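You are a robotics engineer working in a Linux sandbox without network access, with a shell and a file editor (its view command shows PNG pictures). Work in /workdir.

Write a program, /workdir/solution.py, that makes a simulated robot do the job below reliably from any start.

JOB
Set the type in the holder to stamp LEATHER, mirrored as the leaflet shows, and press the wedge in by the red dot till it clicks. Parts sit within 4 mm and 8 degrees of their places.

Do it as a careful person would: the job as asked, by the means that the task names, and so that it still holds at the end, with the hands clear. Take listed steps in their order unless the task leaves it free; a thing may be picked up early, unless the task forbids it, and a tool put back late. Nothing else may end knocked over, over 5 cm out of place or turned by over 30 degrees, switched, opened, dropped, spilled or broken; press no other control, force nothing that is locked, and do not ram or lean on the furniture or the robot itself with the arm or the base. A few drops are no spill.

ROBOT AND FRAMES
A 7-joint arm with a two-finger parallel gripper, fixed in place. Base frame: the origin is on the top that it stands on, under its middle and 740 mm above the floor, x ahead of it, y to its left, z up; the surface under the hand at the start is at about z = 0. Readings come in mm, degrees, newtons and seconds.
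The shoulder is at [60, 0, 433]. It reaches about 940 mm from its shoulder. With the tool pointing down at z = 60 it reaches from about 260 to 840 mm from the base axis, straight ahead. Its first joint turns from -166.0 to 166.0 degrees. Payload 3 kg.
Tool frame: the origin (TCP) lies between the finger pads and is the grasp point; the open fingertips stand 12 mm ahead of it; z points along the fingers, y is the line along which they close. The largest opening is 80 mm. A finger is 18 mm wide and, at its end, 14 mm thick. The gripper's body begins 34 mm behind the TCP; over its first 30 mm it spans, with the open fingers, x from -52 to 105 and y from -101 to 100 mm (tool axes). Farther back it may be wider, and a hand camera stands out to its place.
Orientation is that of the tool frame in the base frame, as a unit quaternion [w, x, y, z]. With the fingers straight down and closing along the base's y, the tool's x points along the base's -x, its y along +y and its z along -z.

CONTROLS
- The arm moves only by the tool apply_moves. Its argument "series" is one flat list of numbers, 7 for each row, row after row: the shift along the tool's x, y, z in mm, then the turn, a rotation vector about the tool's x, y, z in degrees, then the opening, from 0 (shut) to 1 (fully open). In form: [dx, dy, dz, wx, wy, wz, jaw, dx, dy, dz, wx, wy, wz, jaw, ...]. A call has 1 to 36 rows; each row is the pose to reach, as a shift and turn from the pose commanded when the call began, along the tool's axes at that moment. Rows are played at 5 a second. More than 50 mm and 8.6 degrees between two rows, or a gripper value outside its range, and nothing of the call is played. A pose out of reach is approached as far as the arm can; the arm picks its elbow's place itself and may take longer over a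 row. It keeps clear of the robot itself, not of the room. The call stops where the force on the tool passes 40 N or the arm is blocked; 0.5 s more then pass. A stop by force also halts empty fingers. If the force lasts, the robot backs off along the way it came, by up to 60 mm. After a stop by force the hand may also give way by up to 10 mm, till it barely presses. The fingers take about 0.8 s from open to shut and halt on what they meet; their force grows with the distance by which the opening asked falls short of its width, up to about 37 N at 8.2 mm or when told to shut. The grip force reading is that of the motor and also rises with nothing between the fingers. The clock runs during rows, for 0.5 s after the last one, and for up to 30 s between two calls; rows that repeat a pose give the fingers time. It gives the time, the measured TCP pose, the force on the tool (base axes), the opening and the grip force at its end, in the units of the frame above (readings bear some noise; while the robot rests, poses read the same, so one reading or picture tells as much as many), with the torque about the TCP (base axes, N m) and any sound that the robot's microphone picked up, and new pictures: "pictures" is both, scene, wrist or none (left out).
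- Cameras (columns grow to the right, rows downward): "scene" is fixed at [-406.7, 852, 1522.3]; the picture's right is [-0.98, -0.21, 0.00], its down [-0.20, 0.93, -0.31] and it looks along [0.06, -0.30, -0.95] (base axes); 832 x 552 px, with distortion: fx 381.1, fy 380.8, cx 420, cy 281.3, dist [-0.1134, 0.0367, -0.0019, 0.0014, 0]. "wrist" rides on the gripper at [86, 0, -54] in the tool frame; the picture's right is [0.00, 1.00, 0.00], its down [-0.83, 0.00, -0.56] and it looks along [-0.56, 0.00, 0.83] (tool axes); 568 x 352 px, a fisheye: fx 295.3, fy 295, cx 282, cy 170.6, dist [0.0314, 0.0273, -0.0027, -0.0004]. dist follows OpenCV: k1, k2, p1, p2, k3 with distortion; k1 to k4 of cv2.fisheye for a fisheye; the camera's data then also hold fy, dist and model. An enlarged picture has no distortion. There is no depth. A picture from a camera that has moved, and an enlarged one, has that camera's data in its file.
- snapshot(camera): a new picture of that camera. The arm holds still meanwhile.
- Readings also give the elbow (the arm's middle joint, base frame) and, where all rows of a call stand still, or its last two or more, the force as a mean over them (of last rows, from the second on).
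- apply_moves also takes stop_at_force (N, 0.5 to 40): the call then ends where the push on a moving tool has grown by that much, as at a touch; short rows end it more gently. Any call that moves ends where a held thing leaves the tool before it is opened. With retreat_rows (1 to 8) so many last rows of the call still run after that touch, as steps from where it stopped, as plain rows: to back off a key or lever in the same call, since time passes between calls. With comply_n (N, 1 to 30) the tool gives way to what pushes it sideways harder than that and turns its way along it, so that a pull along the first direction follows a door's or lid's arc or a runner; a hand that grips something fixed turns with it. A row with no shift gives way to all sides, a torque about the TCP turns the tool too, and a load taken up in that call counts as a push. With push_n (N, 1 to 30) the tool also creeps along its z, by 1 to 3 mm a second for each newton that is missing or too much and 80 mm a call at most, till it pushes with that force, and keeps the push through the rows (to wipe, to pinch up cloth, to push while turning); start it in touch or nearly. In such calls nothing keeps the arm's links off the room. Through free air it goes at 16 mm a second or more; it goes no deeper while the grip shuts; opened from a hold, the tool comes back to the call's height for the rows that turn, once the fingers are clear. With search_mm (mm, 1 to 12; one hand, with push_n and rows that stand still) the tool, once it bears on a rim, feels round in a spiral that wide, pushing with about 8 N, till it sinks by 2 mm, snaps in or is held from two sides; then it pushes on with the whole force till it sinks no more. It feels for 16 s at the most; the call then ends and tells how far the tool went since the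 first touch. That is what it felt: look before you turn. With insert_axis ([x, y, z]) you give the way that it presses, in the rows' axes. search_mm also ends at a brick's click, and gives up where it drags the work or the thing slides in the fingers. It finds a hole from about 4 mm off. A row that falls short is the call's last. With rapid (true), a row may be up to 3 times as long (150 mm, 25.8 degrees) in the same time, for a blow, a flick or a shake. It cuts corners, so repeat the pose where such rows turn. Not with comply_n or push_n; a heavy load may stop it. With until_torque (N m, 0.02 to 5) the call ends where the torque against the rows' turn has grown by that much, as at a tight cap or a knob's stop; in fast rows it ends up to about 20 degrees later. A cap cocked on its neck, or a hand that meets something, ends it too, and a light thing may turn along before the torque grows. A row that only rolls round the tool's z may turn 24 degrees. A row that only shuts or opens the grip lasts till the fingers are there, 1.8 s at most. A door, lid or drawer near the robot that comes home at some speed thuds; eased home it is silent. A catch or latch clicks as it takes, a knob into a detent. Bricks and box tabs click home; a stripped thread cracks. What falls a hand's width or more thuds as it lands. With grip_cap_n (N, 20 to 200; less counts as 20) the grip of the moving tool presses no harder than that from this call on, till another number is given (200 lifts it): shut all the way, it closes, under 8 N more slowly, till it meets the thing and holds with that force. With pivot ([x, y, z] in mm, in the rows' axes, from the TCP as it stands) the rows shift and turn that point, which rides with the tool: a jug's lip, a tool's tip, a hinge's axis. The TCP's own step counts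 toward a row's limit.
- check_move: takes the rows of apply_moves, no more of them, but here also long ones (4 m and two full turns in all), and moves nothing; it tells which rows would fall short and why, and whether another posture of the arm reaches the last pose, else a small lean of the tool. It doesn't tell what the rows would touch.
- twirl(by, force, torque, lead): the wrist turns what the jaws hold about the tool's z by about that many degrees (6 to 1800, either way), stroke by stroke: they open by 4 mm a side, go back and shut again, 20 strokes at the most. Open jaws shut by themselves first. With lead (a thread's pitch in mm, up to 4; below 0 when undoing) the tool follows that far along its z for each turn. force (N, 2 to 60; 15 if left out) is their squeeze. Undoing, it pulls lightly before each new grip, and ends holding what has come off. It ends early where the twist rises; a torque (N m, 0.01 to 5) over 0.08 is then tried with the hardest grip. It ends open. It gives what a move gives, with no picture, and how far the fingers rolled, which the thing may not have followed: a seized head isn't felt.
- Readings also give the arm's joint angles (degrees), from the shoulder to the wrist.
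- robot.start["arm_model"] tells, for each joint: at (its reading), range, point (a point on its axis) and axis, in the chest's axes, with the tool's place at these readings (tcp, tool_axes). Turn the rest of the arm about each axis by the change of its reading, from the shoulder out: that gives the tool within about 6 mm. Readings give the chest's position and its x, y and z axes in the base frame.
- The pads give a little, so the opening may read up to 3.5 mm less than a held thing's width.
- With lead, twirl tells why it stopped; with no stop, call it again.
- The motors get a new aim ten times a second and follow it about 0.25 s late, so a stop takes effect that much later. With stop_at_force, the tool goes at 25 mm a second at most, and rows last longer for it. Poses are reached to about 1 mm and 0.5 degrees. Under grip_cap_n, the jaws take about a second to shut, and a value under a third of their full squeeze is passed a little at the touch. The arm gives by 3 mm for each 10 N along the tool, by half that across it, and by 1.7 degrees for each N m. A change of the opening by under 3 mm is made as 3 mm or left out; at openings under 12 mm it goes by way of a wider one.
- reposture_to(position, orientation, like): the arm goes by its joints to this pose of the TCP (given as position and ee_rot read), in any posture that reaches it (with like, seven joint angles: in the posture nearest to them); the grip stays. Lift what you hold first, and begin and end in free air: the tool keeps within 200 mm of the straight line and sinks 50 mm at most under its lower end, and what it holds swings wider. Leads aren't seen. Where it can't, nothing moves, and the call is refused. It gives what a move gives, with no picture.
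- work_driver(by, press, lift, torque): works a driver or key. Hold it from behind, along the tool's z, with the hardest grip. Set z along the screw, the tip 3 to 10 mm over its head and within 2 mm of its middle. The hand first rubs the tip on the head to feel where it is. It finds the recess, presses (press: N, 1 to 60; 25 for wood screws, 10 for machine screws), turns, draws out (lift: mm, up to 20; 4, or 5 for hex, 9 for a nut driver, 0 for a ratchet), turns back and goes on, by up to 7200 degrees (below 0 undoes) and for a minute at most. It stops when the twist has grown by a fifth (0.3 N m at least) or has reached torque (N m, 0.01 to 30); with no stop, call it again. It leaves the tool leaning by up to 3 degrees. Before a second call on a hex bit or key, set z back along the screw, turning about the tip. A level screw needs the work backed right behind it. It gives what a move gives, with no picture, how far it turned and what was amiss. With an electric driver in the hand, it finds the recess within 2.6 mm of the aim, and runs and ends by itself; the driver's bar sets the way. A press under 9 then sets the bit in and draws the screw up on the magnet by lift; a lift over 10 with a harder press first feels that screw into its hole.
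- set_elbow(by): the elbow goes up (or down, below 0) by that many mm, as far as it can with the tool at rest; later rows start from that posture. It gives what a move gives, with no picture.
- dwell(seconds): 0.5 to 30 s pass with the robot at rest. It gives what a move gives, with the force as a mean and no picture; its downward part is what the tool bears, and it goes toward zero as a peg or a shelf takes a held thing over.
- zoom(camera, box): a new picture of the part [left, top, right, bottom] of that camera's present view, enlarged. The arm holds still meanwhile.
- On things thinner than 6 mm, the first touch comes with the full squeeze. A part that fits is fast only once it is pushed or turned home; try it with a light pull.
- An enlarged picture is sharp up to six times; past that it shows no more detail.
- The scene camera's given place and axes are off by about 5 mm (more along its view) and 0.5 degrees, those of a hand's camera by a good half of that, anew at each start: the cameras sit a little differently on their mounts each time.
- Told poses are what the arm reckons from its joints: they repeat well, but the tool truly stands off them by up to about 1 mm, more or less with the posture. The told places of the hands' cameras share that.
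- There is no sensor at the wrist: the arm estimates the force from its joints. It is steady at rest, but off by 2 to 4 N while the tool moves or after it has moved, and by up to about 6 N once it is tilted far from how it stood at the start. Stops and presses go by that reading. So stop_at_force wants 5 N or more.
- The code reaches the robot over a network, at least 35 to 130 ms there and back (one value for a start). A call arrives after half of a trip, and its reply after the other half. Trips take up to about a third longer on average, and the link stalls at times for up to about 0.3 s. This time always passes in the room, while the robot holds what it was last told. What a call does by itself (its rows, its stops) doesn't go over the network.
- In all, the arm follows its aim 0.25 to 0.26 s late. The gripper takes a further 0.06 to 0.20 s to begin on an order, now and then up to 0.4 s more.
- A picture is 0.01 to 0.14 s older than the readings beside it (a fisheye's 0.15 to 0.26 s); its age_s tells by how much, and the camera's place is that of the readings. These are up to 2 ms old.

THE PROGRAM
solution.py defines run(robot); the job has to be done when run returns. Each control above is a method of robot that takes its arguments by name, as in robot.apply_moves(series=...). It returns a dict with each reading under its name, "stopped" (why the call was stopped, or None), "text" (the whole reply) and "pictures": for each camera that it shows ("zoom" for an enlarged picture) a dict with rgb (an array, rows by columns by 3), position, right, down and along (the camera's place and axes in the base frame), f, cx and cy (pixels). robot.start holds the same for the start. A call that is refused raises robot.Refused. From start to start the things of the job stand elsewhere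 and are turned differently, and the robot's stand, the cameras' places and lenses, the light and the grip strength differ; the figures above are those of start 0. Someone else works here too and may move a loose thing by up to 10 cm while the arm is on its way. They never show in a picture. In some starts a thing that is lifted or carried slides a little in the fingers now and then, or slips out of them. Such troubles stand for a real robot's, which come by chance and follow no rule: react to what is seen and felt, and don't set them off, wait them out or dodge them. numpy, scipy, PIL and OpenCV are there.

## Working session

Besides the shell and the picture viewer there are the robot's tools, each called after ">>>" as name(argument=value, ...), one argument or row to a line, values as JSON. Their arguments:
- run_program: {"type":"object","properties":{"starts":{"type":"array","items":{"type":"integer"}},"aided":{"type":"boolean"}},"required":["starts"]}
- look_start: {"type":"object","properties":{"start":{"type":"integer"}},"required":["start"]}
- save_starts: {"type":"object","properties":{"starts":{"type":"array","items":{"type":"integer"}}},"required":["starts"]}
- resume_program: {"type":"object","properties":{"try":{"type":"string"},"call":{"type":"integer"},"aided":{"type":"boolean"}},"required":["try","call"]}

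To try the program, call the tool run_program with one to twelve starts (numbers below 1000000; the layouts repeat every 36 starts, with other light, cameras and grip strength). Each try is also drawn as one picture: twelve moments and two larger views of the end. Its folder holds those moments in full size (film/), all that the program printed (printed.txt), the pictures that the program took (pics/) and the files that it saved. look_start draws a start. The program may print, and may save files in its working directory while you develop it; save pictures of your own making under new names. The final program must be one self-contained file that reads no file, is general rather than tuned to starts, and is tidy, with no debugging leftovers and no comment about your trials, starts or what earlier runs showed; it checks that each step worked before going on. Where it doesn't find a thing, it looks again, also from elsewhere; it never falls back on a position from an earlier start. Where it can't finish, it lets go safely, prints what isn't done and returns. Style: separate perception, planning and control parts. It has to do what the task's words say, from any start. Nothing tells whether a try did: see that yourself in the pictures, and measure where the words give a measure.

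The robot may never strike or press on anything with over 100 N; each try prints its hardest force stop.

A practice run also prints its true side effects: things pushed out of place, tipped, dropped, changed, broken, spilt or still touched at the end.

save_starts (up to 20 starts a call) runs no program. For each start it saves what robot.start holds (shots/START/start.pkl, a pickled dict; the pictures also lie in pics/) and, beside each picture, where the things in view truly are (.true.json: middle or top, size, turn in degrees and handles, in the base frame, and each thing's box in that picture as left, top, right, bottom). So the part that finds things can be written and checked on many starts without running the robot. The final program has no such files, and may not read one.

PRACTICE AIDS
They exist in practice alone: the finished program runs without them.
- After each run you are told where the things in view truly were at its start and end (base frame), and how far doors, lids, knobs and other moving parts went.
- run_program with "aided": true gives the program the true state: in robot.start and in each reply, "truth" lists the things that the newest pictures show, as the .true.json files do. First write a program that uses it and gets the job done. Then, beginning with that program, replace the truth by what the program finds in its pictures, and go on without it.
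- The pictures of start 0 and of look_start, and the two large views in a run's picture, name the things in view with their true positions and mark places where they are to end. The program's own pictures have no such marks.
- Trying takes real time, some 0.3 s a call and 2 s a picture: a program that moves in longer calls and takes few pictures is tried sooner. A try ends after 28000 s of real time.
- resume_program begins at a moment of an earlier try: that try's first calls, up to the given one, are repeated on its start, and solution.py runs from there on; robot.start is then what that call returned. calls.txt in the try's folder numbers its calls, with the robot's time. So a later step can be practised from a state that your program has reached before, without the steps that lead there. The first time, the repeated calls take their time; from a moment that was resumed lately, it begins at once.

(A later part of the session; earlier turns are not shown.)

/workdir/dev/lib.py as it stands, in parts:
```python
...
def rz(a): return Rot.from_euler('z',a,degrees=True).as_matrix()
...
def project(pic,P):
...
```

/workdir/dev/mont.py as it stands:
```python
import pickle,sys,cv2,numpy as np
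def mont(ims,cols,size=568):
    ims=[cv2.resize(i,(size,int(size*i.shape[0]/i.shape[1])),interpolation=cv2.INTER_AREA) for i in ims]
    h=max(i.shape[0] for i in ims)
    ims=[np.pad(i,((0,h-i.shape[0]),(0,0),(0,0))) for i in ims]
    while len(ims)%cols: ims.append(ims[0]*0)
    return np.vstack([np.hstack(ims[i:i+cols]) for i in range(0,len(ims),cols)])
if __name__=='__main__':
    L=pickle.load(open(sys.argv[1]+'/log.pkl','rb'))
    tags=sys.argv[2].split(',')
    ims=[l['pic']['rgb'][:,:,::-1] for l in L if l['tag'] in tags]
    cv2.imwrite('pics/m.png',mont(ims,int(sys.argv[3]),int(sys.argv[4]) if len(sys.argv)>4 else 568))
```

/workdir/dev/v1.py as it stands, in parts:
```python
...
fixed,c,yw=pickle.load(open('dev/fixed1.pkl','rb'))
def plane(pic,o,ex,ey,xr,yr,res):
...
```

View /workdir/pics/m.png

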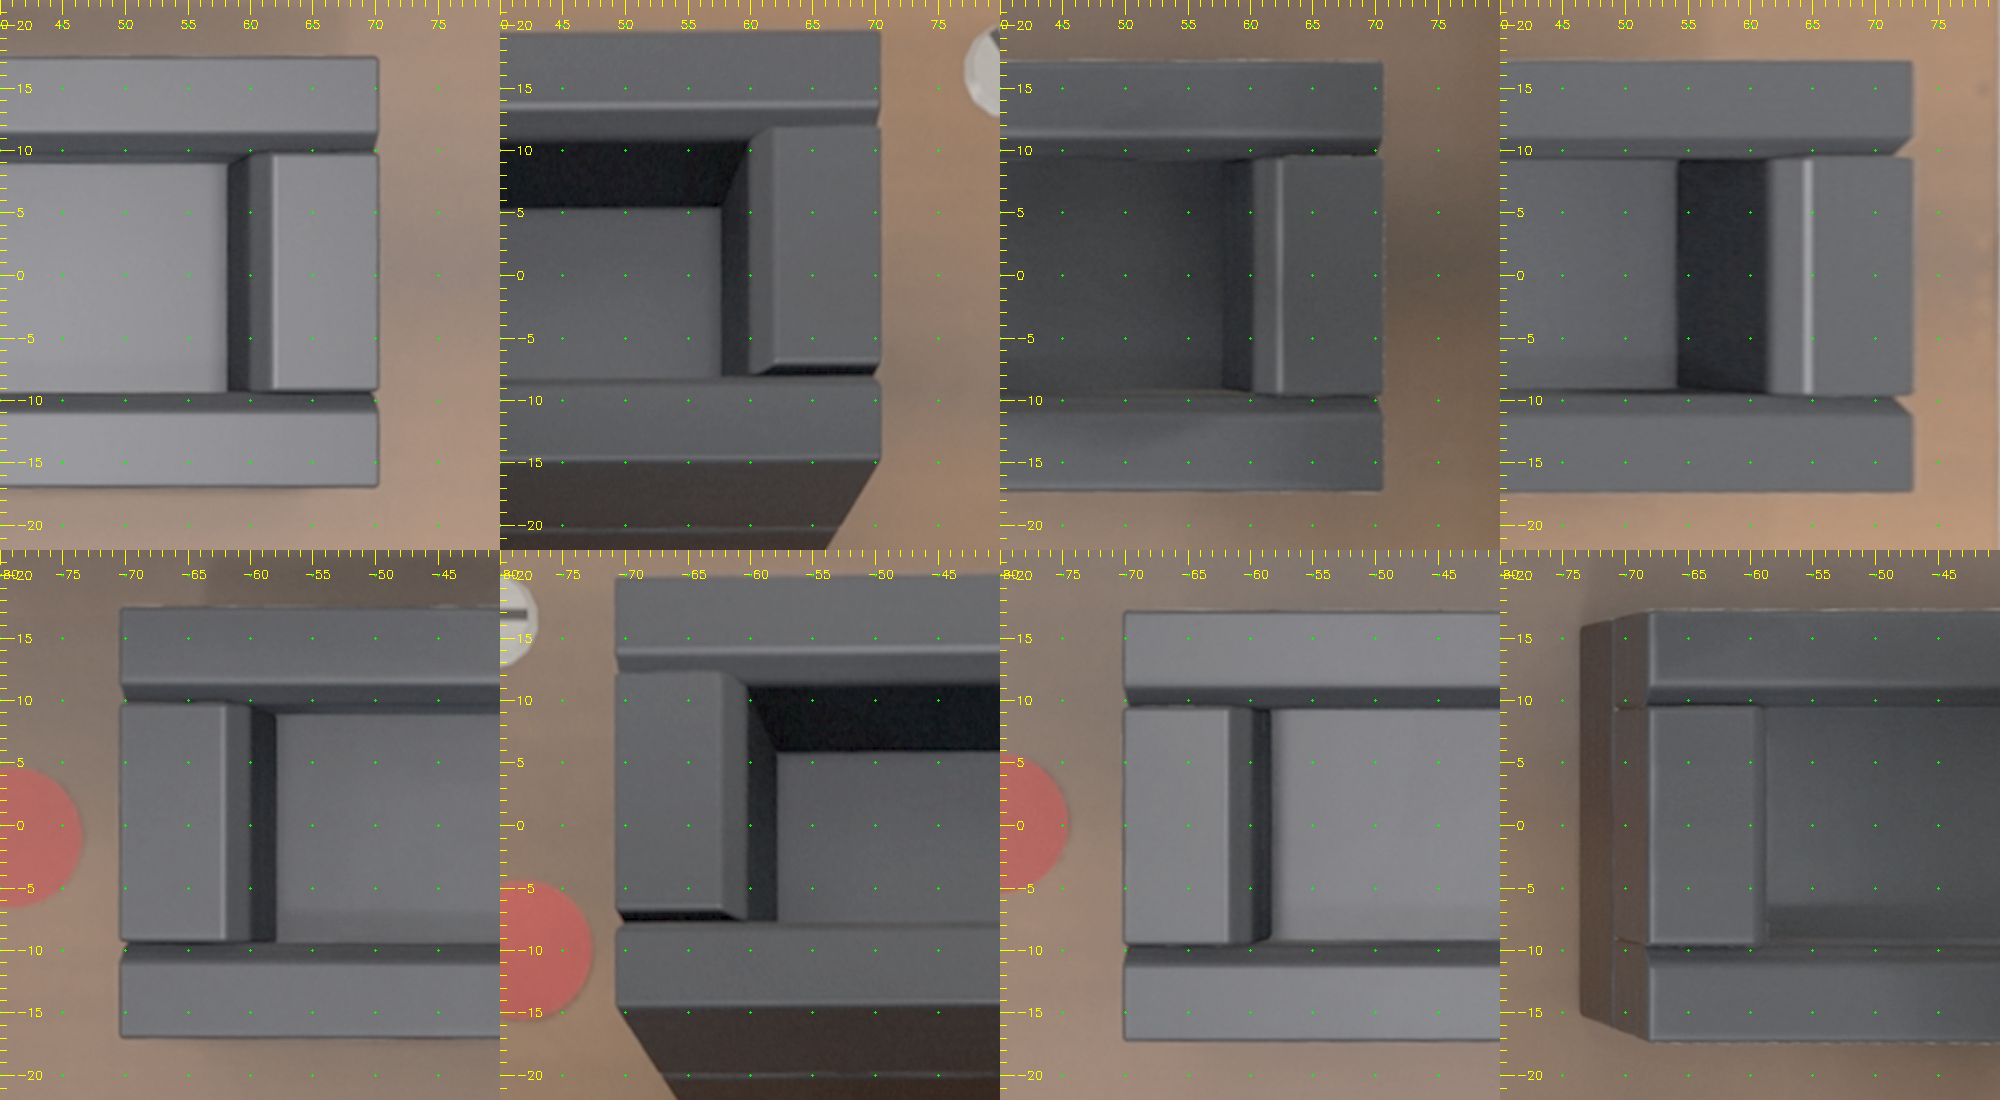

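```bash
cd /workdir; cat > dev/v2.py <<'E'
import sys; sys.path.insert(0,'dev')
from v1 import *
ims=[plane(fixed[k],[0,0,z],[1,0,0],[0,1,0],(50,74) if k%2==0 else (-74,-50),(-19,19),0.05) for z in (31.5,22.5) for k in (0,2,8,7,3)]
cv2.imwrite('pics/m.png',mont(ims,5,400))
L=[l for l in pickle.load(open('runs/007_start1/log.pkl','rb')) if l['tag']=='type']
x0=pickle.load(open('dev/cal1.pkl','rb'))[0]
def fix(pic,x):
    A=np.c_[pic['right'],pic['down'],pic['along']]
    B=A@Rot.from_rotvec(x[3:6],degrees=True).as_matrix()
    return dict(pic,position=pic['position']+A@x[:3],right=B[:,0],down=B[:,1],along=B[:,2])
import v1
ims=[]
T=[(371,31,150),(391,93,-172),(290,-21,-12),(290,119,-13),(247,68,-48),(623,-127,130),(601,-184,-40),(570,-225,-31),(601,-283,-51),(697,-440,-80)]
for l,t in zip(L,T):
    v1.c=t[:2]; v1.yw=t[2]
    ims.append(plane(fix(l['pic'],x0),[0,0,23],[1,0,0],[0,1,0],(-12,12),(-12,12),0.06))
cv2.imwrite('pics/m1.png',mont(ims,5,400))
E
python3 dev/v2.py
```

```text
(no output)
```

View /workdir/pics/m.png

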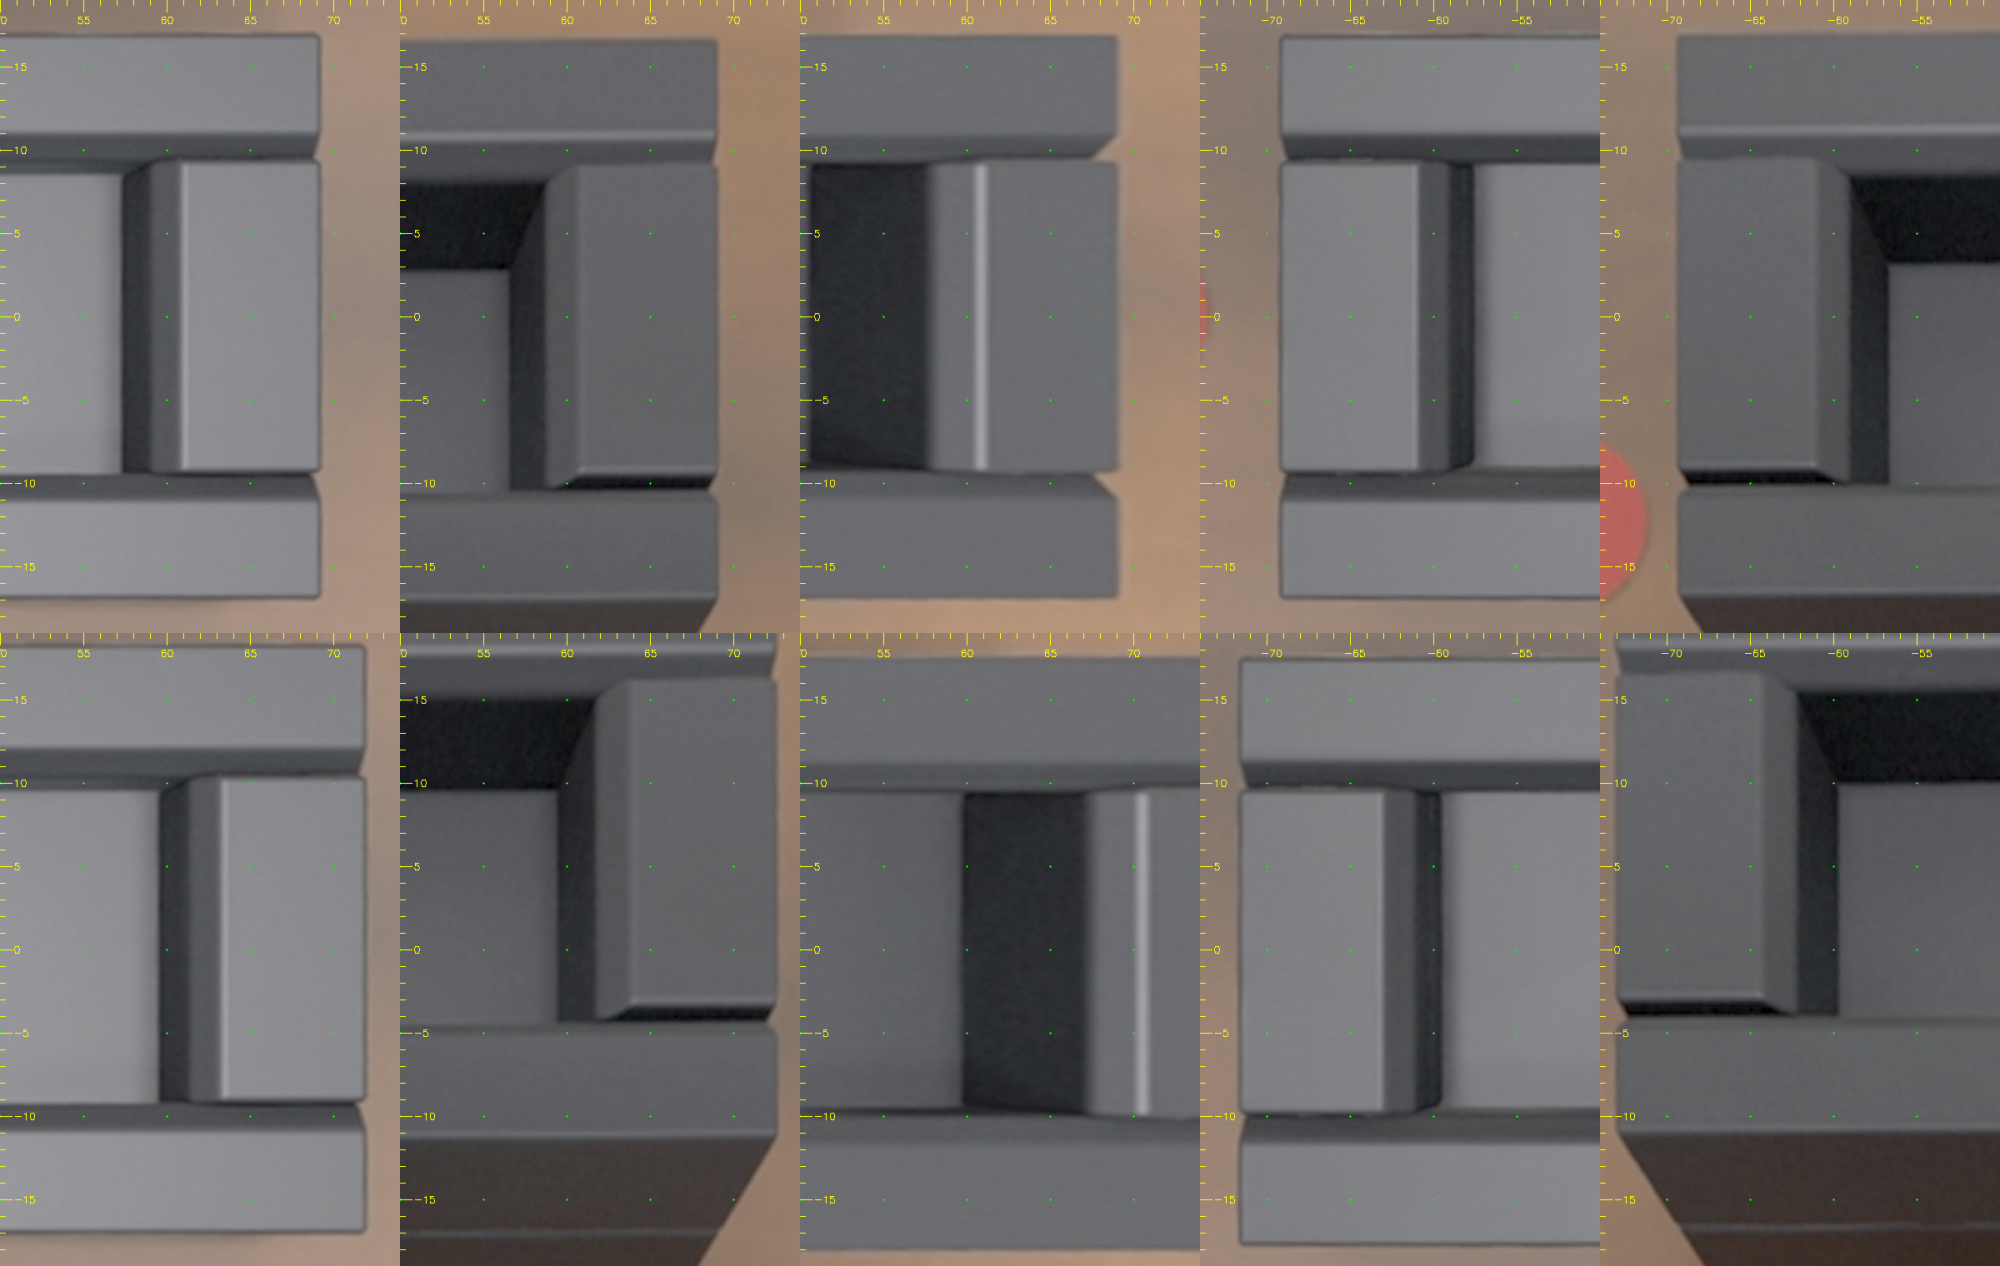

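View /workdir/pics/m1.png

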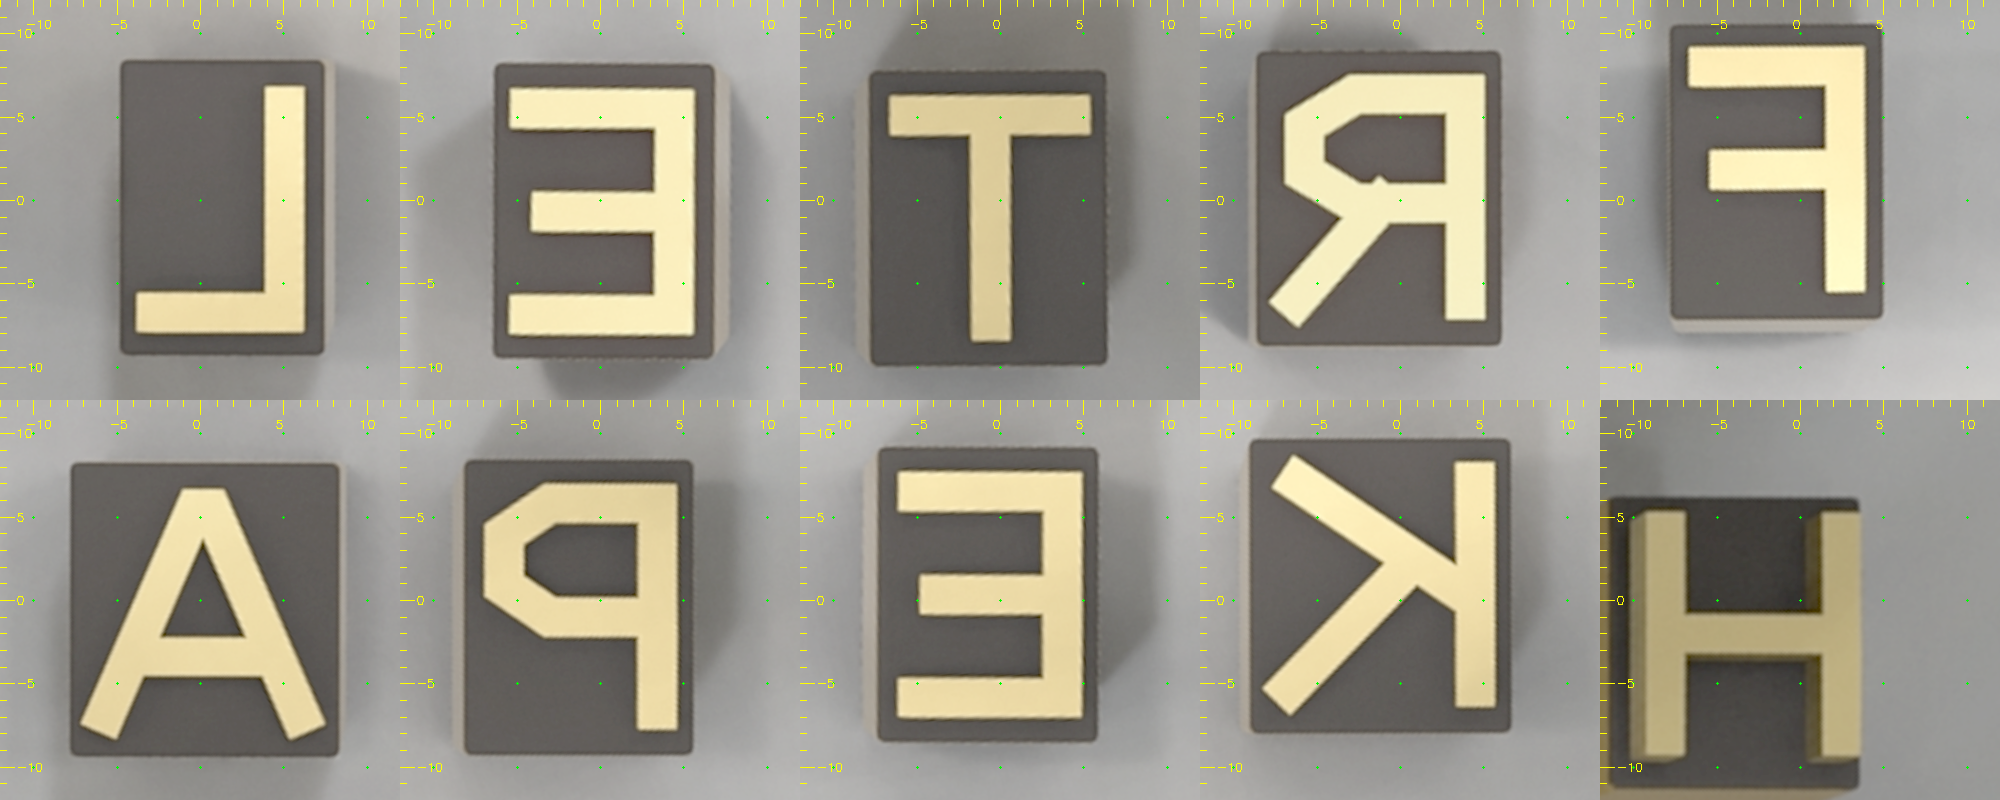

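```bash
mkdir -p /workdir/src; cd /workdir; cat > dev/h1.py <<'E'
import sys,time,json; sys.path.insert(0,'dev')
from lib import *
from mont import mont
def rect(pic,x0,x1,y0,y1,z,res):
    X,Y=np.meshgrid(np.arange(x0,x1,res),np.arange(y0,y1,res))
    P=np.c_[X.ravel(),Y.ravel(),np.full(X.size,z)]
    d=P-pic['position']; cosang=d@pic['along']/np.linalg.norm(d,axis=1)
    uv=project(pic,P).astype(np.float32); uv[cosang<0.5]=-9; uv=uv.reshape(*X.shape,2)
    h,w=pic['rgb'].shape[:2]
    ok=(uv[...,0]>0)&(uv[...,0]<w-1)&(uv[...,1]>0)&(uv[...,1]<h-1)
    return cv2.remap(pic['rgb'],uv[...,0],uv[...,1],cv2.INTER_LINEAR,borderMode=cv2.BORDER_REPLICATE),ok
def cands(pic,res=4):
    im,ok=rect(pic,-500,1000,-1000,1000,18,res)
    f=np.log(im.astype(np.float32)+8)
    Lm=f.mean(2); C=f[...,0]-f[...,2]
    n=int(125/res); X,Y=np.meshgrid(np.arange(-n,n+1)*res,np.arange(-n,n+1)*res)
    best=np.full(ok.shape,-1,np.float32); by=np.zeros(ok.shape)
    def corr(a,k): return cv2.filter2D(a,-1,k.astype(np.float32),borderType=cv2.BORDER_CONSTANT)
    for yaw in range(0,180,5):
        c,s=np.cos(np.radians(yaw)),np.sin(np.radians(yaw)); u=abs(X*c+Y*s); v=abs(-X*s+Y*c)
        plate=(u<99)&(v<40); ch=(u<69)&(v<17); m=(u<113)&(v<54)
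        sc=0
        for a,t,floor in((Lm,-(plate*1.+ch*0.4),0.12),(C,(plate&~ch)*1.,0.06)):
            t=(t-t[m].mean())*m; t/=np.sqrt((t**2).sum()*m.sum())
            mean=corr(a,m/m.sum()); var=corr(a*a,m/m.sum())-mean**2
            sc=sc+corr(a,t)/np.sqrt(np.maximum(var,0)+floor**2)/2
        sc[corr(ok.astype(np.float32),plate/plate.sum())<0.8]=-1
        by[sc>best]=yaw; best=np.maximum(best,sc)
    out=[]
    for _ in range(3):
        i,j=np.unravel_index(best.argmax(),best.shape); out.append((round(float(best[i,j]),2),-500+int(j)*res,-1000+int(i)*res,int(by[i,j])))
        cv2.circle(best,(int(j),int(i)),int(60/res),-1,-1)
    return out
if __name__=='__main__':
  R={}
  for s in range(36):
    st=pickle.load(open(f'shots/{s}/start.pkl','rb')); t=time.time()
    R[s]=[cands(st['pictures'][c]) for c in('scene','wrist')]
    print(s,R[s][0][:2],R[s][1][:2],round(time.time()-t,1))
  pickle.dump(R,open('dev/holders.pkl','wb'))
E
python3 dev/h1.py
```

```text
0 [(0.73, 244, 48, 90), (0.43, 596, 144, 70)] [(0.48, 504, 60, 80), (0.43, 516, 120, 80)] 3.9
1 [(0.66, 432, -80, 135), (0.47, -96, -796, 85)] [(0.54, 436, -100, 135), (0.4, 380, -592, 135)] 3.9
2 [(0.6, 420, -196, 0), (0.46, 304, 260, 0)] [(0.77, 420, -204, 0), (0.57, 448, 64, 175)] 3.9
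3 [(0.64, 488, 236, 175), (0.43, 576, 564, 5)] [(0.52, 476, 244, 0), (0.4, 684, 524, 5)] 3.9
4 [(0.7, 464, 252, 0), (0.38, 592, 580, 80)] [(0.69, 476, 244, 0), (0.47, 636, 496, 165)] 3.9
5 [(0.66, 464, 248, 0), (0.48, 324, 636, 165)] [(0.76, 480, 248, 0), (0.38, 540, 244, 175)] 3.9
6 [(0.78, 504, -164, 135), (0.48, 848, -24, 135)] [(0.81, 504, -160, 135), (0.46, 460, -116, 135)] 3.9
7 [(0.76, 512, -168, 135), (0.46, 832, 28, 130)] [(0.68, 740, 120, 125), (0.65, 504, -160, 135)] 4.1
8 [(0.73, 516, -184, 135), (0.43, 452, -892, 145)] [(0.79, 508, -164, 135), (0.45, 680, 364, 135)] 4.3
9 [(0.56, 448, -152, 130), (0.46, 828, -76, 120)] [(0.54, 428, -168, 135), (0.38, 836, -180, 25)] 4.3
10 [(0.67, 428, 212, 0), (0.46, 336, 592, 0)] [(0.6, 408, 196, 0), (0.43, 532, 460, 0)] 4.3
11 [(0.69, 460, -136, 0), (0.46, 408, 24, 30)] [(0.83, 476, -156, 0), (0.39, 416, -152, 175)] 4.3
12 [(0.64, 496, -172, 135), (0.45, 720, 96, 140)] [(0.46, 512, -156, 135), (0.43, 688, -216, 25)] 4.1
13 [(0.7, 260, -380, 135), (0.44, 404, 36, 125)] [(0.68, 296, -376, 135), (0.4, 340, -420, 135)] 4.1
14 [(0.53, 504, -160, 135), (0.44, 820, 84, 120)] [(0.7, 504, -168, 135), (0.42, 848, -528, 155)] 4.2
15 [(0.69, 484, -144, 0), (0.44, 492, 200, 175)] [(0.51, 464, -160, 5), (0.42, 648, -876, 135)] 4.4
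16 [(0.73, 328, 192, 0), (0.43, 160, 588, 0)] [(0.32, 884, -208, 130), (0.29, 680, -180, 0)] 4.5
17 [(0.68, 500, -160, 135), (0.41, 520, -824, 145)] [(0.81, 512, -164, 135), (0.56, 764, 20, 130)] 4.6
18 [(0.45, 228, -496, 90), (0.44, 592, -384, 75)] [(0.53, 240, -476, 90), (0.4, 536, -408, 70)] 4.5
19 [(0.7, 248, -428, 90), (0.45, 532, -544, 75)] [(0.5, 252, -428, 90), (0.43, 488, -540, 75)] 4.5
20 [(0.71, 480, -140, 0), (0.35, 504, 208, 165)] [(0.42, 876, -344, 160), (0.4, 636, 56, 0)] 4.3
21 [(0.73, 308, -368, 135), (0.41, 508, 52, 120)] [(0.39, 724, -192, 120), (0.38, 872, -456, 160)] 4.4
22 [(0.45, 764, 216, 125), (0.45, 532, -848, 145)] [(0.54, 500, -168, 135), (0.48, 416, -652, 125)] 4.4
23 [(0.72, 444, -96, 135), (0.43, 712, 124, 125)] [(0.68, 432, -88, 135), (0.42, 776, 4, 140)] 4.3
24 [(0.72, 192, -372, 90), (0.47, 600, -400, 80)] [(0.44, 676, -316, 80), (0.38, 672, -824, 85)] 4.5
25 [(0.72, 252, -60, 90), (0.44, 248, -120, 85)] [(0.55, 488, -208, 90), (0.52, 244, -108, 85)] 4.3
26 [(0.52, 372, -16, 135), (0.46, 736, 744, 55)] [(0.58, 364, -20, 135), (0.53, 604, 188, 125)] 3.9
27 [(0.75, 152, 476, 90), (0.41, 552, 728, 90)] [(0.73, 152, 476, 90), (0.44, 664, 512, 175)] 3.7
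28 [(0.79, 472, -160, 0), (0.45, 652, 204, 0)] [(0.71, 468, -160, 0), (0.46, 648, 132, 175)] 3.6
29 [(0.71, 520, -156, 135), (0.41, 496, -868, 145)] [(0.74, 504, -160, 135), (0.4, 888, 152, 125)] 3.6
30 [(0.7, 240, -480, 90), (0.41, 688, -300, 90)] [(0.49, 812, -556, 145), (0.47, 784, -668, 130)] 3.5
31 [(0.48, 268, -532, 90), (0.46, 708, 212, 175)] [(0.45, 476, -44, 0), (0.33, 848, 204, 0)] 3.5
32 [(0.6, 164, 468, 85), (0.44, -124, 612, 85)] [(0.46, 780, 412, 0), (0.39, 816, 100, 160)] 3.5
33 [(0.42, 504, -172, 135), (0.41, 472, -900, 150)] [(0.65, 504, -176, 135), (0.39, 856, -636, 160)] 3.6
34 [(0.69, 448, 248, 0), (0.42, 388, 680, 155)] [(0.66, 492, 244, 0), (0.43, 584, 464, 0)] 3.5
35 [(0.45, 500, -180, 135), (0.42, 836, 48, 135)] [(0.7, 508, -172, 135), (0.48, 840, 472, 50)] 3.4
```

```bash
cd /workdir; cat > dev/stats.py <<'E'
import sys,json; sys.path.insert(0,'dev')
from lib import *
R=pickle.load(open('dev/holders.pkl','rb'))
def things(s):
    th={}
    for c in ('scene','wrist'):
        for t in json.load(open(f'shots/{s}/pics/000_{c}.true.json'))['things']: th[(t['name'],tuple(t['centre']))]=t
    return list(th.values())
if __name__=='__main__':
  allp=[]
  for s in range(36):
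    T=things(s); P=[t for t in T if 'leaflet' not in t['name']]
    g=lambda n:np.array([t['centre'][:2] for t in T if n in t['name']]).mean(0) if any(n in t['name'] for t in T) else None
    mid=(g(' l ')+g(' r ')+g(' a ')+g(' h '))/4
    c=min([q for q in R[s][0]+R[s][1]],key=lambda q:np.hypot(q[1]-mid[0],q[2]-mid[1])-q[0]*300)
    H=np.array(c[1:3]); yaw=c[3]
    if (g(' a ')-H)@rz(yaw)[:2,0]<0: yaw-=180
    loc=lambda p:(np.array(p[:2])-H)@rz(yaw)[:2,:2]
    need=[t for t in P if t['name'].split()[1] not in 'fpk']
    r=[np.hypot(t['centre'][0]-60,t['centre'][1]) for t in need]
    xy=np.array([t['centre'][:2] for t in P]); D=np.linalg.norm(xy[:,None]-xy,axis=2)+np.eye(len(xy))*999
    lf=[(loc(t['centre']).round(),round(t['yaw']-yaw)) for t in T if 'leaf' in t['name']]
    allp+=[loc(t['centre']) for t in P]
    az=np.degrees(np.arctan2(H[1],H[0]-60))
    print(s,H,yaw,'r',round(np.hypot(H[0]-60,H[1])),'rel',round((yaw-az+180)%360-180),'base',loc([60,0]).round(),'rng',np.sort(r)[[0,-2,-1]].round(),need[int(np.argmax(r))]['name'][:9],'mind',D.min().round(),lf)
  allp=np.array(allp); print(allp.min(0),allp.max(0))
E
python3 dev/stats.py
```

```text
0 [244  48] -90 r 190 rel -105 base [  48. -184.] rng [245. 370. 398.] letter h  mind 45.0 [(array([-54., 237.]), -5)]
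1 [432 -80] -45 r 381 rel -33 base [-320. -206.] rng [231. 663. 774.] letter h  mind 51.0 []
2 [ 420 -204] 0 r 414 rel 30 base [-360.  204.] rng [210. 601. 607.] locking w mind 48.0 [(array([-29., 275.]), 3)]
3 [488 236] -5 r 489 rel -34 base [-406. -272.] rng [367. 767. 796.] locking w mind 67.0 []
4 [464 252] 0 r 476 rel -32 base [-404. -252.] rng [359. 645. 681.] letter h  mind 41.0 [(array([123., 275.]), -11)]
5 [480 248] 0 r 488 rel -31 base [-420. -248.] rng [247. 777. 815.] letter a  mind 46.0 [(array([-40., 224.]), -3)]
6 [ 504 -160] -45 r 472 rel -25 base [-427. -201.] rng [297. 676. 723.] letter h  mind 56.0 [(array([119., 264.]), 7)]
7 [ 512 -168] -45 r 482 rel -25 base [-438. -201.] rng [212. 675. 785.] letter a  mind 43.0 [(array([-43., 288.]), -2)]
8 [ 508 -164] -45 r 477 rel -25 base [-433. -201.] rng [228. 719. 764.] locking w mind 55.0 [(array([-88., 265.]), 14)]
9 [ 448 -152] -50 r 417 rel -29 base [-366. -200.] rng [302. 766. 821.] letter h  mind 56.0 []
10 [428 212] 0 r 425 rel -30 base [-368. -212.] rng [292. 665. 743.] locking w mind 73.0 [(array([ 20., 233.]), 10)]
11 [ 476 -156] 0 r 444 rel 21 base [-416.  156.] rng [222. 660. 709.] letter h  mind 56.0 [(array([  7., 231.]), 16)]
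12 [ 496 -172] -45 r 469 rel -23 base [-430. -187.] rng [224. 813. 833.] letter h  mind 62.0 []
13 [ 260 -380] -45 r 429 rel 17 base [-410.  127.] rng [215. 729. 821.] letter h  mind 37.0 [(array([-76., 267.]), -5)]
14 [ 504 -168] -45 r 475 rel -24 base [-433. -195.] rng [189. 729. 754.] letter h  mind 43.0 [(array([ 69., 302.]), -6)]
15 [ 484 -144] 0 r 448 rel 19 base [-424.  144.] rng [231. 617. 824.] letter h  mind 34.0 []
16 [328 192] 0 r 330 rel -36 base [-268. -192.] rng [174. 678. 724.] letter h  mind 48.0 [(array([-23., 269.]), 6)]
17 [ 512 -164] -45 r 481 rel -25 base [-436. -204.] rng [255. 749. 820.] locking w mind 44.0 [(array([-12., 310.]), 4)]
18 [ 240 -476] -90 r 509 rel -21 base [-476. -180.] rng [231. 683. 828.] locking w mind 45.0 []
19 [ 248 -428] -90 r 467 rel -24 base [-428. -188.] rng [285. 766. 795.] locking w mind 78.0 []
20 [ 480 -140] 0 r 443 rel 18 base [-420.  140.] rng [228. 691. 723.] letter h  mind 40.0 [(array([106., 223.]), 2)]
21 [ 308 -368] -45 r 444 rel 11 base [-436.   85.] rng [197. 701. 733.] letter h  mind 40.0 [(array([-69., 289.]), 1)]
22 [ 500 -168] -45 r 471 rel -24 base [-430. -192.] rng [233. 784. 824.] letter h  mind 86.0 []
23 [444 -96] -45 r 396 rel -31 base [-339. -204.] rng [239. 686. 764.] letter h  mind 46.0 [(array([ 81., 251.]), 1)]
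24 [ 192 -372] -90 r 395 rel -20 base [-372. -132.] rng [230. 681. 728.] letter h  mind 45.0 [(array([ 62., 314.]), -1)]
25 [252 -60] -90 r 201 rel -73 base [ -60. -192.] rng [192. 449. 486.] locking w mind 62.0 []
26 [364 -20] -45 r 305 rel -41 base [-229. -201.] rng [143. 610. 699.] letter h  mind 73.0 []
27 [152 476] 90 r 485 rel 11 base [-476.   92.] rng [271. 701. 718.] letter a  mind 52.0 [(array([ 45., 299.]), -3)]
28 [ 472 -160] 0 r 442 rel 21 base [-412.  160.] rng [226. 763. 784.] letter h  mind 44.0 []
29 [ 504 -160] -45 r 472 rel -25 base [-427. -201.] rng [223. 669. 776.] locking w mind 62.0 [(array([ 91., 317.]), 2)]
30 [ 240 -480] -90 r 513 rel -21 base [-480. -180.] rng [194. 735. 761.] locking w mind 44.0 [(array([  1., 314.]), -1)]
31 [476 -44] 0 r 418 rel 6 base [-416.   44.] rng [211. 647. 834.] letter h  mind 54.0 [(array([ 72., 252.]), 2)]
32 [164 468] 85 r 479 rel 8 base [-475.   63.] rng [211. 695. 821.] letter h  mind 43.0 [(array([ 16., 237.]), 4)]
33 [ 504 -176] -45 r 478 rel -23 base [-438. -190.] rng [205. 732. 785.] letter h  mind 40.0 []
34 [492 244] 0 r 496 rel -29 base [-432. -244.] rng [229. 759. 817.] locking w mind 51.0 [(array([ 42., 253.]), -2)]
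35 [ 508 -172] -45 r 480 rel -24 base [-438. -195.] rng [206. 685. 754.] locking w mind 53.0 []
[-425. -240.] [441.94173824 196.57568517]
```

```bash
cd /workdir; cat > dev/stats2.py <<'E'
import sys; sys.path.insert(0,'dev')
from stats import *
import matplotlib; matplotlib.use('Agg'); import matplotlib.pyplot as plt
plt.figure(figsize=(9,12))
for s in range(36):
    for t in things(s):
        if 'leaf' in t['name']: continue
        n=t['name'].split()[1]; x,y=t['centre'][:2]
        r=np.hypot(x-60,y)
        if n not in 'fpk' and (r<215 or r>810): print(s,n,x,y,t['yaw'],round(r),'rel',round((t['yaw']-np.degrees(np.arctan2(y,x-60))+180)%360-180))
        plt.plot(x,y,'.',color='gray' if n in 'fpk' else 'r' if n=='wedge' else 'b')
plt.axis('equal'); plt.grid(); plt.savefig('pics/m.png',dpi=70)
E
python3 dev/stats2.py 2>&1 | tail -50
```

```text
Traceback (most recent call last):
  File "/workdir/dev/stats2.py", line 3, in <module>
    import matplotlib; matplotlib.use('Agg'); import matplotlib.pyplot as plt
    ^^^^^^^^^^^^^^^^^
ModuleNotFoundError: No module named 'matplotlib'
```

View /workdir/shots/26/pics/000_scene.png

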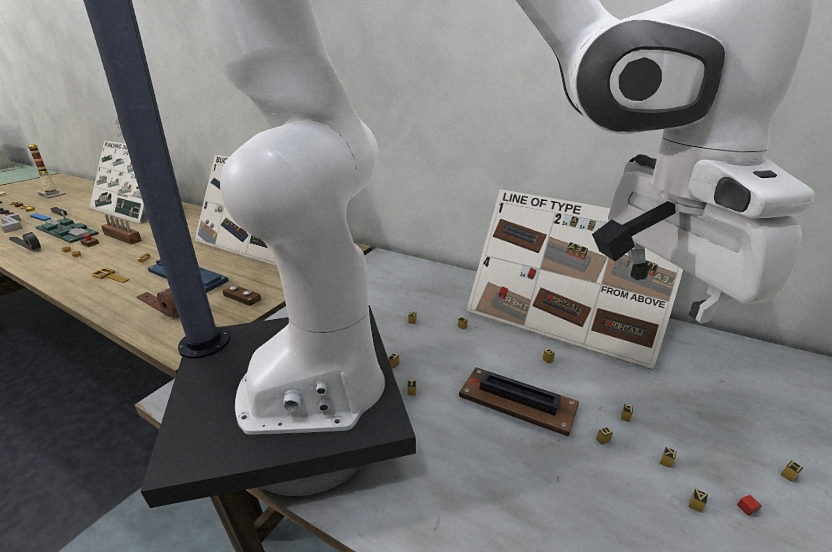

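```bash
cd /workdir; cat > dev/stats2.py <<'E'
import sys; sys.path.insert(0,'dev')
from stats import *
im=np.full((1000,700,3),255,np.uint8); T=lambda x,y:(int((x+200)*0.6),int((800-y)*0.6))
for r in (200,780): cv2.circle(im,T(60,0),int(r*.6),(0,200,0))
for g in range(-800,1000,100): cv2.line(im,T(g,-900),T(g,800),(220,220,220)); cv2.line(im,T(-200,g),T(1000,g),(220,220,220))
cv2.circle(im,T(0,0),4,(0,0,0),-1)
for s in range(36):
    for t in things(s):
        if 'leaf' in t['name']: continue
        n=t['name'].split()[1]; x,y=t['centre'][:2]
        r=np.hypot(x-60,y)
        if n not in 'fpk' and (r<215 or r>810): print(s,n,x,y,t['yaw'],round(r),'rel',round((t['yaw']-np.degrees(np.arctan2(y,x-60))+180)%360-180))
        cv2.circle(im,T(x,y),3,(150,150,150) if n in 'fpk' else (0,0,255) if n=='wedge' else (255,0,0),-1)
cv2.imwrite('pics/m.png',im)
E
python3 dev/stats2.py 2>&1 | tail -50; grep -A12 '== 26' survey.txt
```

```text
2 l 138.0 -195.0 138.0 210 rel -154
5 a 833.0 257.0 -25.0 815 rel -43
7 l 256.0 82.0 62.0 212 rel 39
9 h 727.0 -478.0 -25.0 821 rel 11
12 h 790.0 -401.0 177.0 833 rel -154
12 wedge 813.0 -307.0 -152.0 813 rel -130
13 e 148.0 -196.0 54.0 215 rel 120
13 h 422.0 -737.0 60.0 821 rel 124
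14 r 243.0 48.0 3.0 189 rel -12
15 h 840.0 -265.0 86.0 824 rel 105
16 t 158.0 144.0 103.0 174 rel 47
17 wedge 705.0 -507.0 17.0 820 rel 55
18 wedge 232.0 -810.0 -117.0 828 rel -39
21 r 23.0 -193.0 -46.0 197 rel 55
22 h 713.0 -502.0 59.0 824 rel 97
25 e 140.0 -174.0 -153.0 192 rel -88
26 t 191.0 57.0 -19.0 143 rel -43
30 r 226.0 -100.0 -22.0 194 rel 9
31 h 892.0 -61.0 -128.0 834 rel -124
31 r 209.0 -150.0 32.0 211 rel 77
32 h 272.0 793.0 17.0 821 rel -58
32 r 247.0 97.0 -132.0 211 rel -159
33 r 257.0 58.0 -119.0 205 rel -135
34 wedge 808.0 329.0 76.0 817 rel 52
35 l 266.0 -10.0 -42.0 206 rel -39
== 26 [416.0, -203.1, 329.2] [0.0, -0.001, 1.0, 0.0] [-28.4, -14.8, -1.3, 151.6, -0.5, 43.3, -29.4] scene [  50.8 -497.   548.4] 419.9 wr 295.3 fisheye (352, 568, 3)
    letter l type [356.0, 227.0, 12.0] [12.0, 18.0, 23.0] 29.0 0 [0.0, 23.0] {}
    letter e type [481.0, 67.0, 12.0] [14.0, 18.0, 23.0] -167.0 0 [0.0, 23.0] {}
    letter a type [516.0, -286.0, 12.0] [16.0, 18.0, 23.0] 128.0 0 [0.0, 23.0] {}
    letter t type [191.0, 57.0, 12.0] [14.0, 18.0, 23.0] -19.0 0 [0.0, 23.0] {}
    letter h type [694.0, -294.0, 12.0] [16.0, 18.0, 23.0] 105.0 0 [0.0, 23.0] {}
    letter e type [461.0, -143.0, 12.0] [14.0, 18.0, 23.0] -87.0 0 [0.0, 23.0] {}
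    letter r type [252.0, 280.0, 12.0] [15.0, 18.0, 23.0] -31.0 0 [0.0, 23.0] {}
    locking wedge [584.0, -313.0, 8.0] [16.0, 18.0, 21.0] 2.0 90 [0.0, 16.0] {}
    letter k type [530.0, -212.0, 12.0] [16.0, 18.0, 23.0] -51.0 0 [0.0, 23.0] {}
    letter p type [530.0, -113.0, 12.0] [14.0, 18.0, 23.0] -40.0 0 [0.0, 23.0] {}
== 27 [187.1, 526.3, 263.5] [0.0, 0.0, 1.0, 0.0] [76.7, 13.1, -0.3, 128.9, 0.1, 38.0, 76.3] scene [ 718.    -4.2 1578.1] 502.5 wr 295.3 fisheye (352, 568, 3)
    letter l type [147.0, 297.0, 12.0] [12.0, 18.0, 23.0] -63.0 0 [0.0, 23.0] {}
```

View /workdir/pics/m.png

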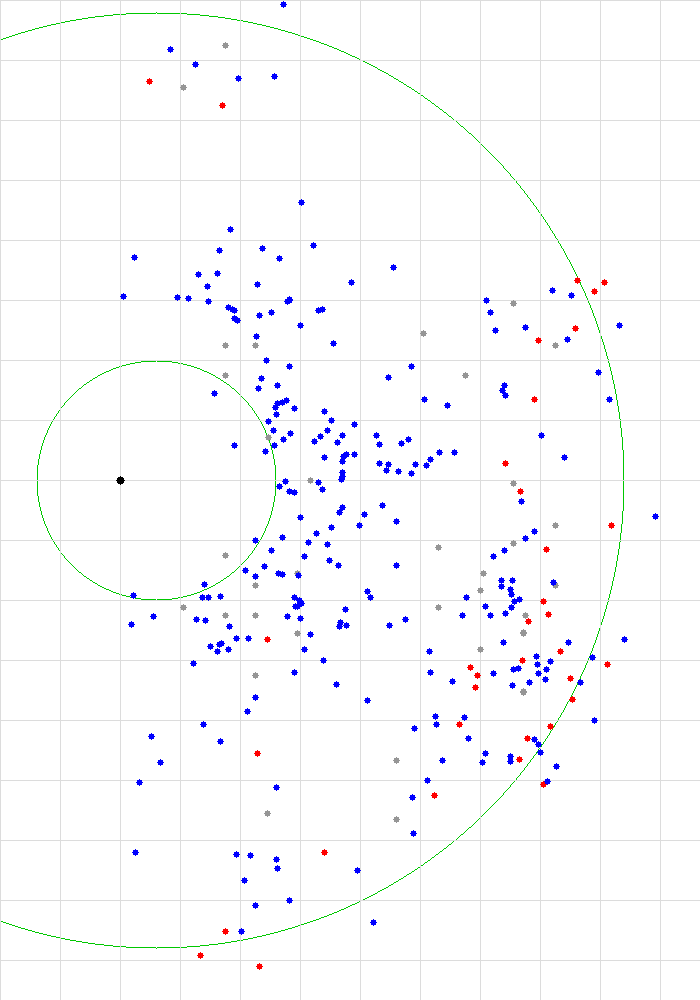

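```bash
cd /workdir; cat > dev/plate.py <<'E'
import sys; sys.path.insert(0,'dev')
from stats import *
from mont import mont
ims=[]
def box(im,pic,lo,hi,col,s):
    C=np.array([[x,y,z] for x in (lo[0],hi[0]) for y in (lo[1],hi[1]) for z in (lo[2],hi[2])],float)
    for i in range(8):
        for j in range(i):
            if bin(i^j).count('1')==1:
                uv=project(pic,np.linspace(C[i],C[j],10))*s+(s-1)/2; cv2.polylines(im,[uv.astype(np.int32)],False,col,1)
for s in (1,25,26,9):
    pic=pickle.load(open(f'shots/{s}/start.pkl','rb'))['pictures']['scene']
    im=cv2.resize(pic['rgb'][...,::-1],None,fx=2,fy=2); im=(255*(im/255.)**0.6).astype(np.uint8)
    box(im,pic,eval(sys.argv[1]),eval(sys.argv[2]),(0,255,0),2)
    u,v=(project(pic,[0,0,90])[0]*2).astype(int); im=np.pad(im,((400,400),(400,400),(0,0)))[v+100:v+700,u:u+800]
    ims.append(im)
cv2.imwrite('pics/m.png',mont(ims,2,800))
E
python3 dev/plate.py '(-160,-160,75)' '(160,160,100)'
```

```text
(no output)
```

View /workdir/pics/m.png

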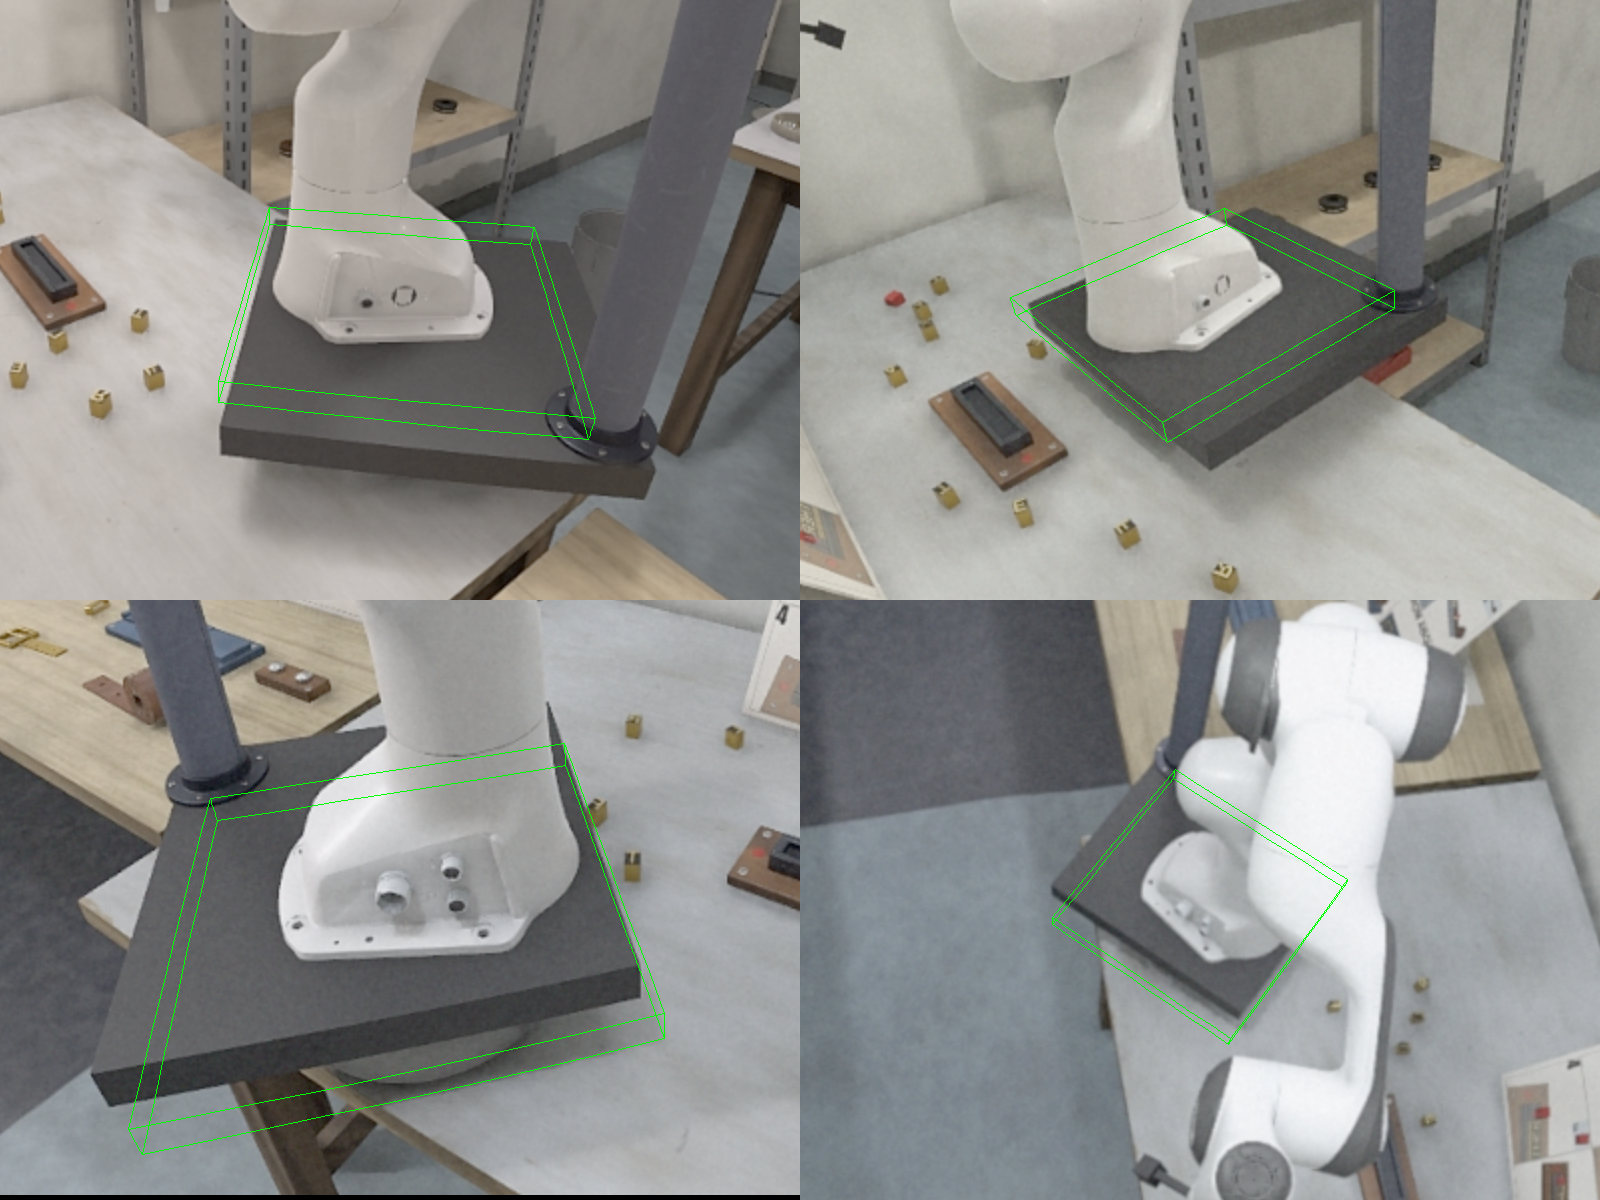

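```bash
cd /workdir; cat > dev/plate2.py <<'E'
import sys; sys.path.insert(0,'dev')
from stats import *
from scipy.optimize import least_squares
def bp(pic,uv,z): 
    return least_squares(lambda x:project(pic,[*x,z])[0]-uv,[0,0]).x.round()
for s,pts in ((1,[(222,425),(655,465),(568,243)]),(25,[(408,445),(228,305),(645,300)]),(26,[(640,368),(93,474),(548,105)])):
    pic=pickle.load(open(f'shots/{s}/start.pkl','rb'))['pictures']['scene']
    u,v=(project(pic,[0,0,90])[0]*2).astype(int)
    print(s,[bp(pic,np.array([p[0]+u-400-.5,p[1]+v-300-.5])/2,100) for p in pts])
pic={k:np.array(v) if isinstance(v,list) else v for k,v in json.load(open('runs/005_start0/pics/012_wrist.json')).items()}
print([bp(pic,np.array(p),z) for p,z in (((66,48),100),((482,46),100),((85,60),70),((465,58),70))])
E
python3 dev/plate2.py; python3 dev/plate.py '(-200,-122,70)' '(150,212,100)'
cat > dev/leaf.py <<'E'
import sys; sys.path.insert(0,'dev')
from stats import *
from mont import mont
from scipy.optimize import least_squares
# wrist picture from over the leaflet, start 0
pic={k:np.array(v) if isinstance(v,list) else v for k,v in json.load(open('runs/004_start0/pics/003_wrist.json')).items()}
im=cv2.imread('runs/004_start0/pics/003_wrist.png'); cv2.imwrite('pics/m1.png',cv2.resize(im,None,fx=3,fy=3,interpolation=cv2.INTER_CUBIC))
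E
python3 dev/leaf.py
```

```text
1 [array([146., 211.]), array([-196.,  207.]), array([-194., -128.])]
25 [array([149., 215.]), array([ 152., -129.]), array([-184.,  215.])]
26 [array([ 155., -120.]), array([-190., -116.]), array([158., 234.])]
[array([ 147., -128.]), array([149., 213.]), array([ 147., -130.]), array([148., 215.])]
```

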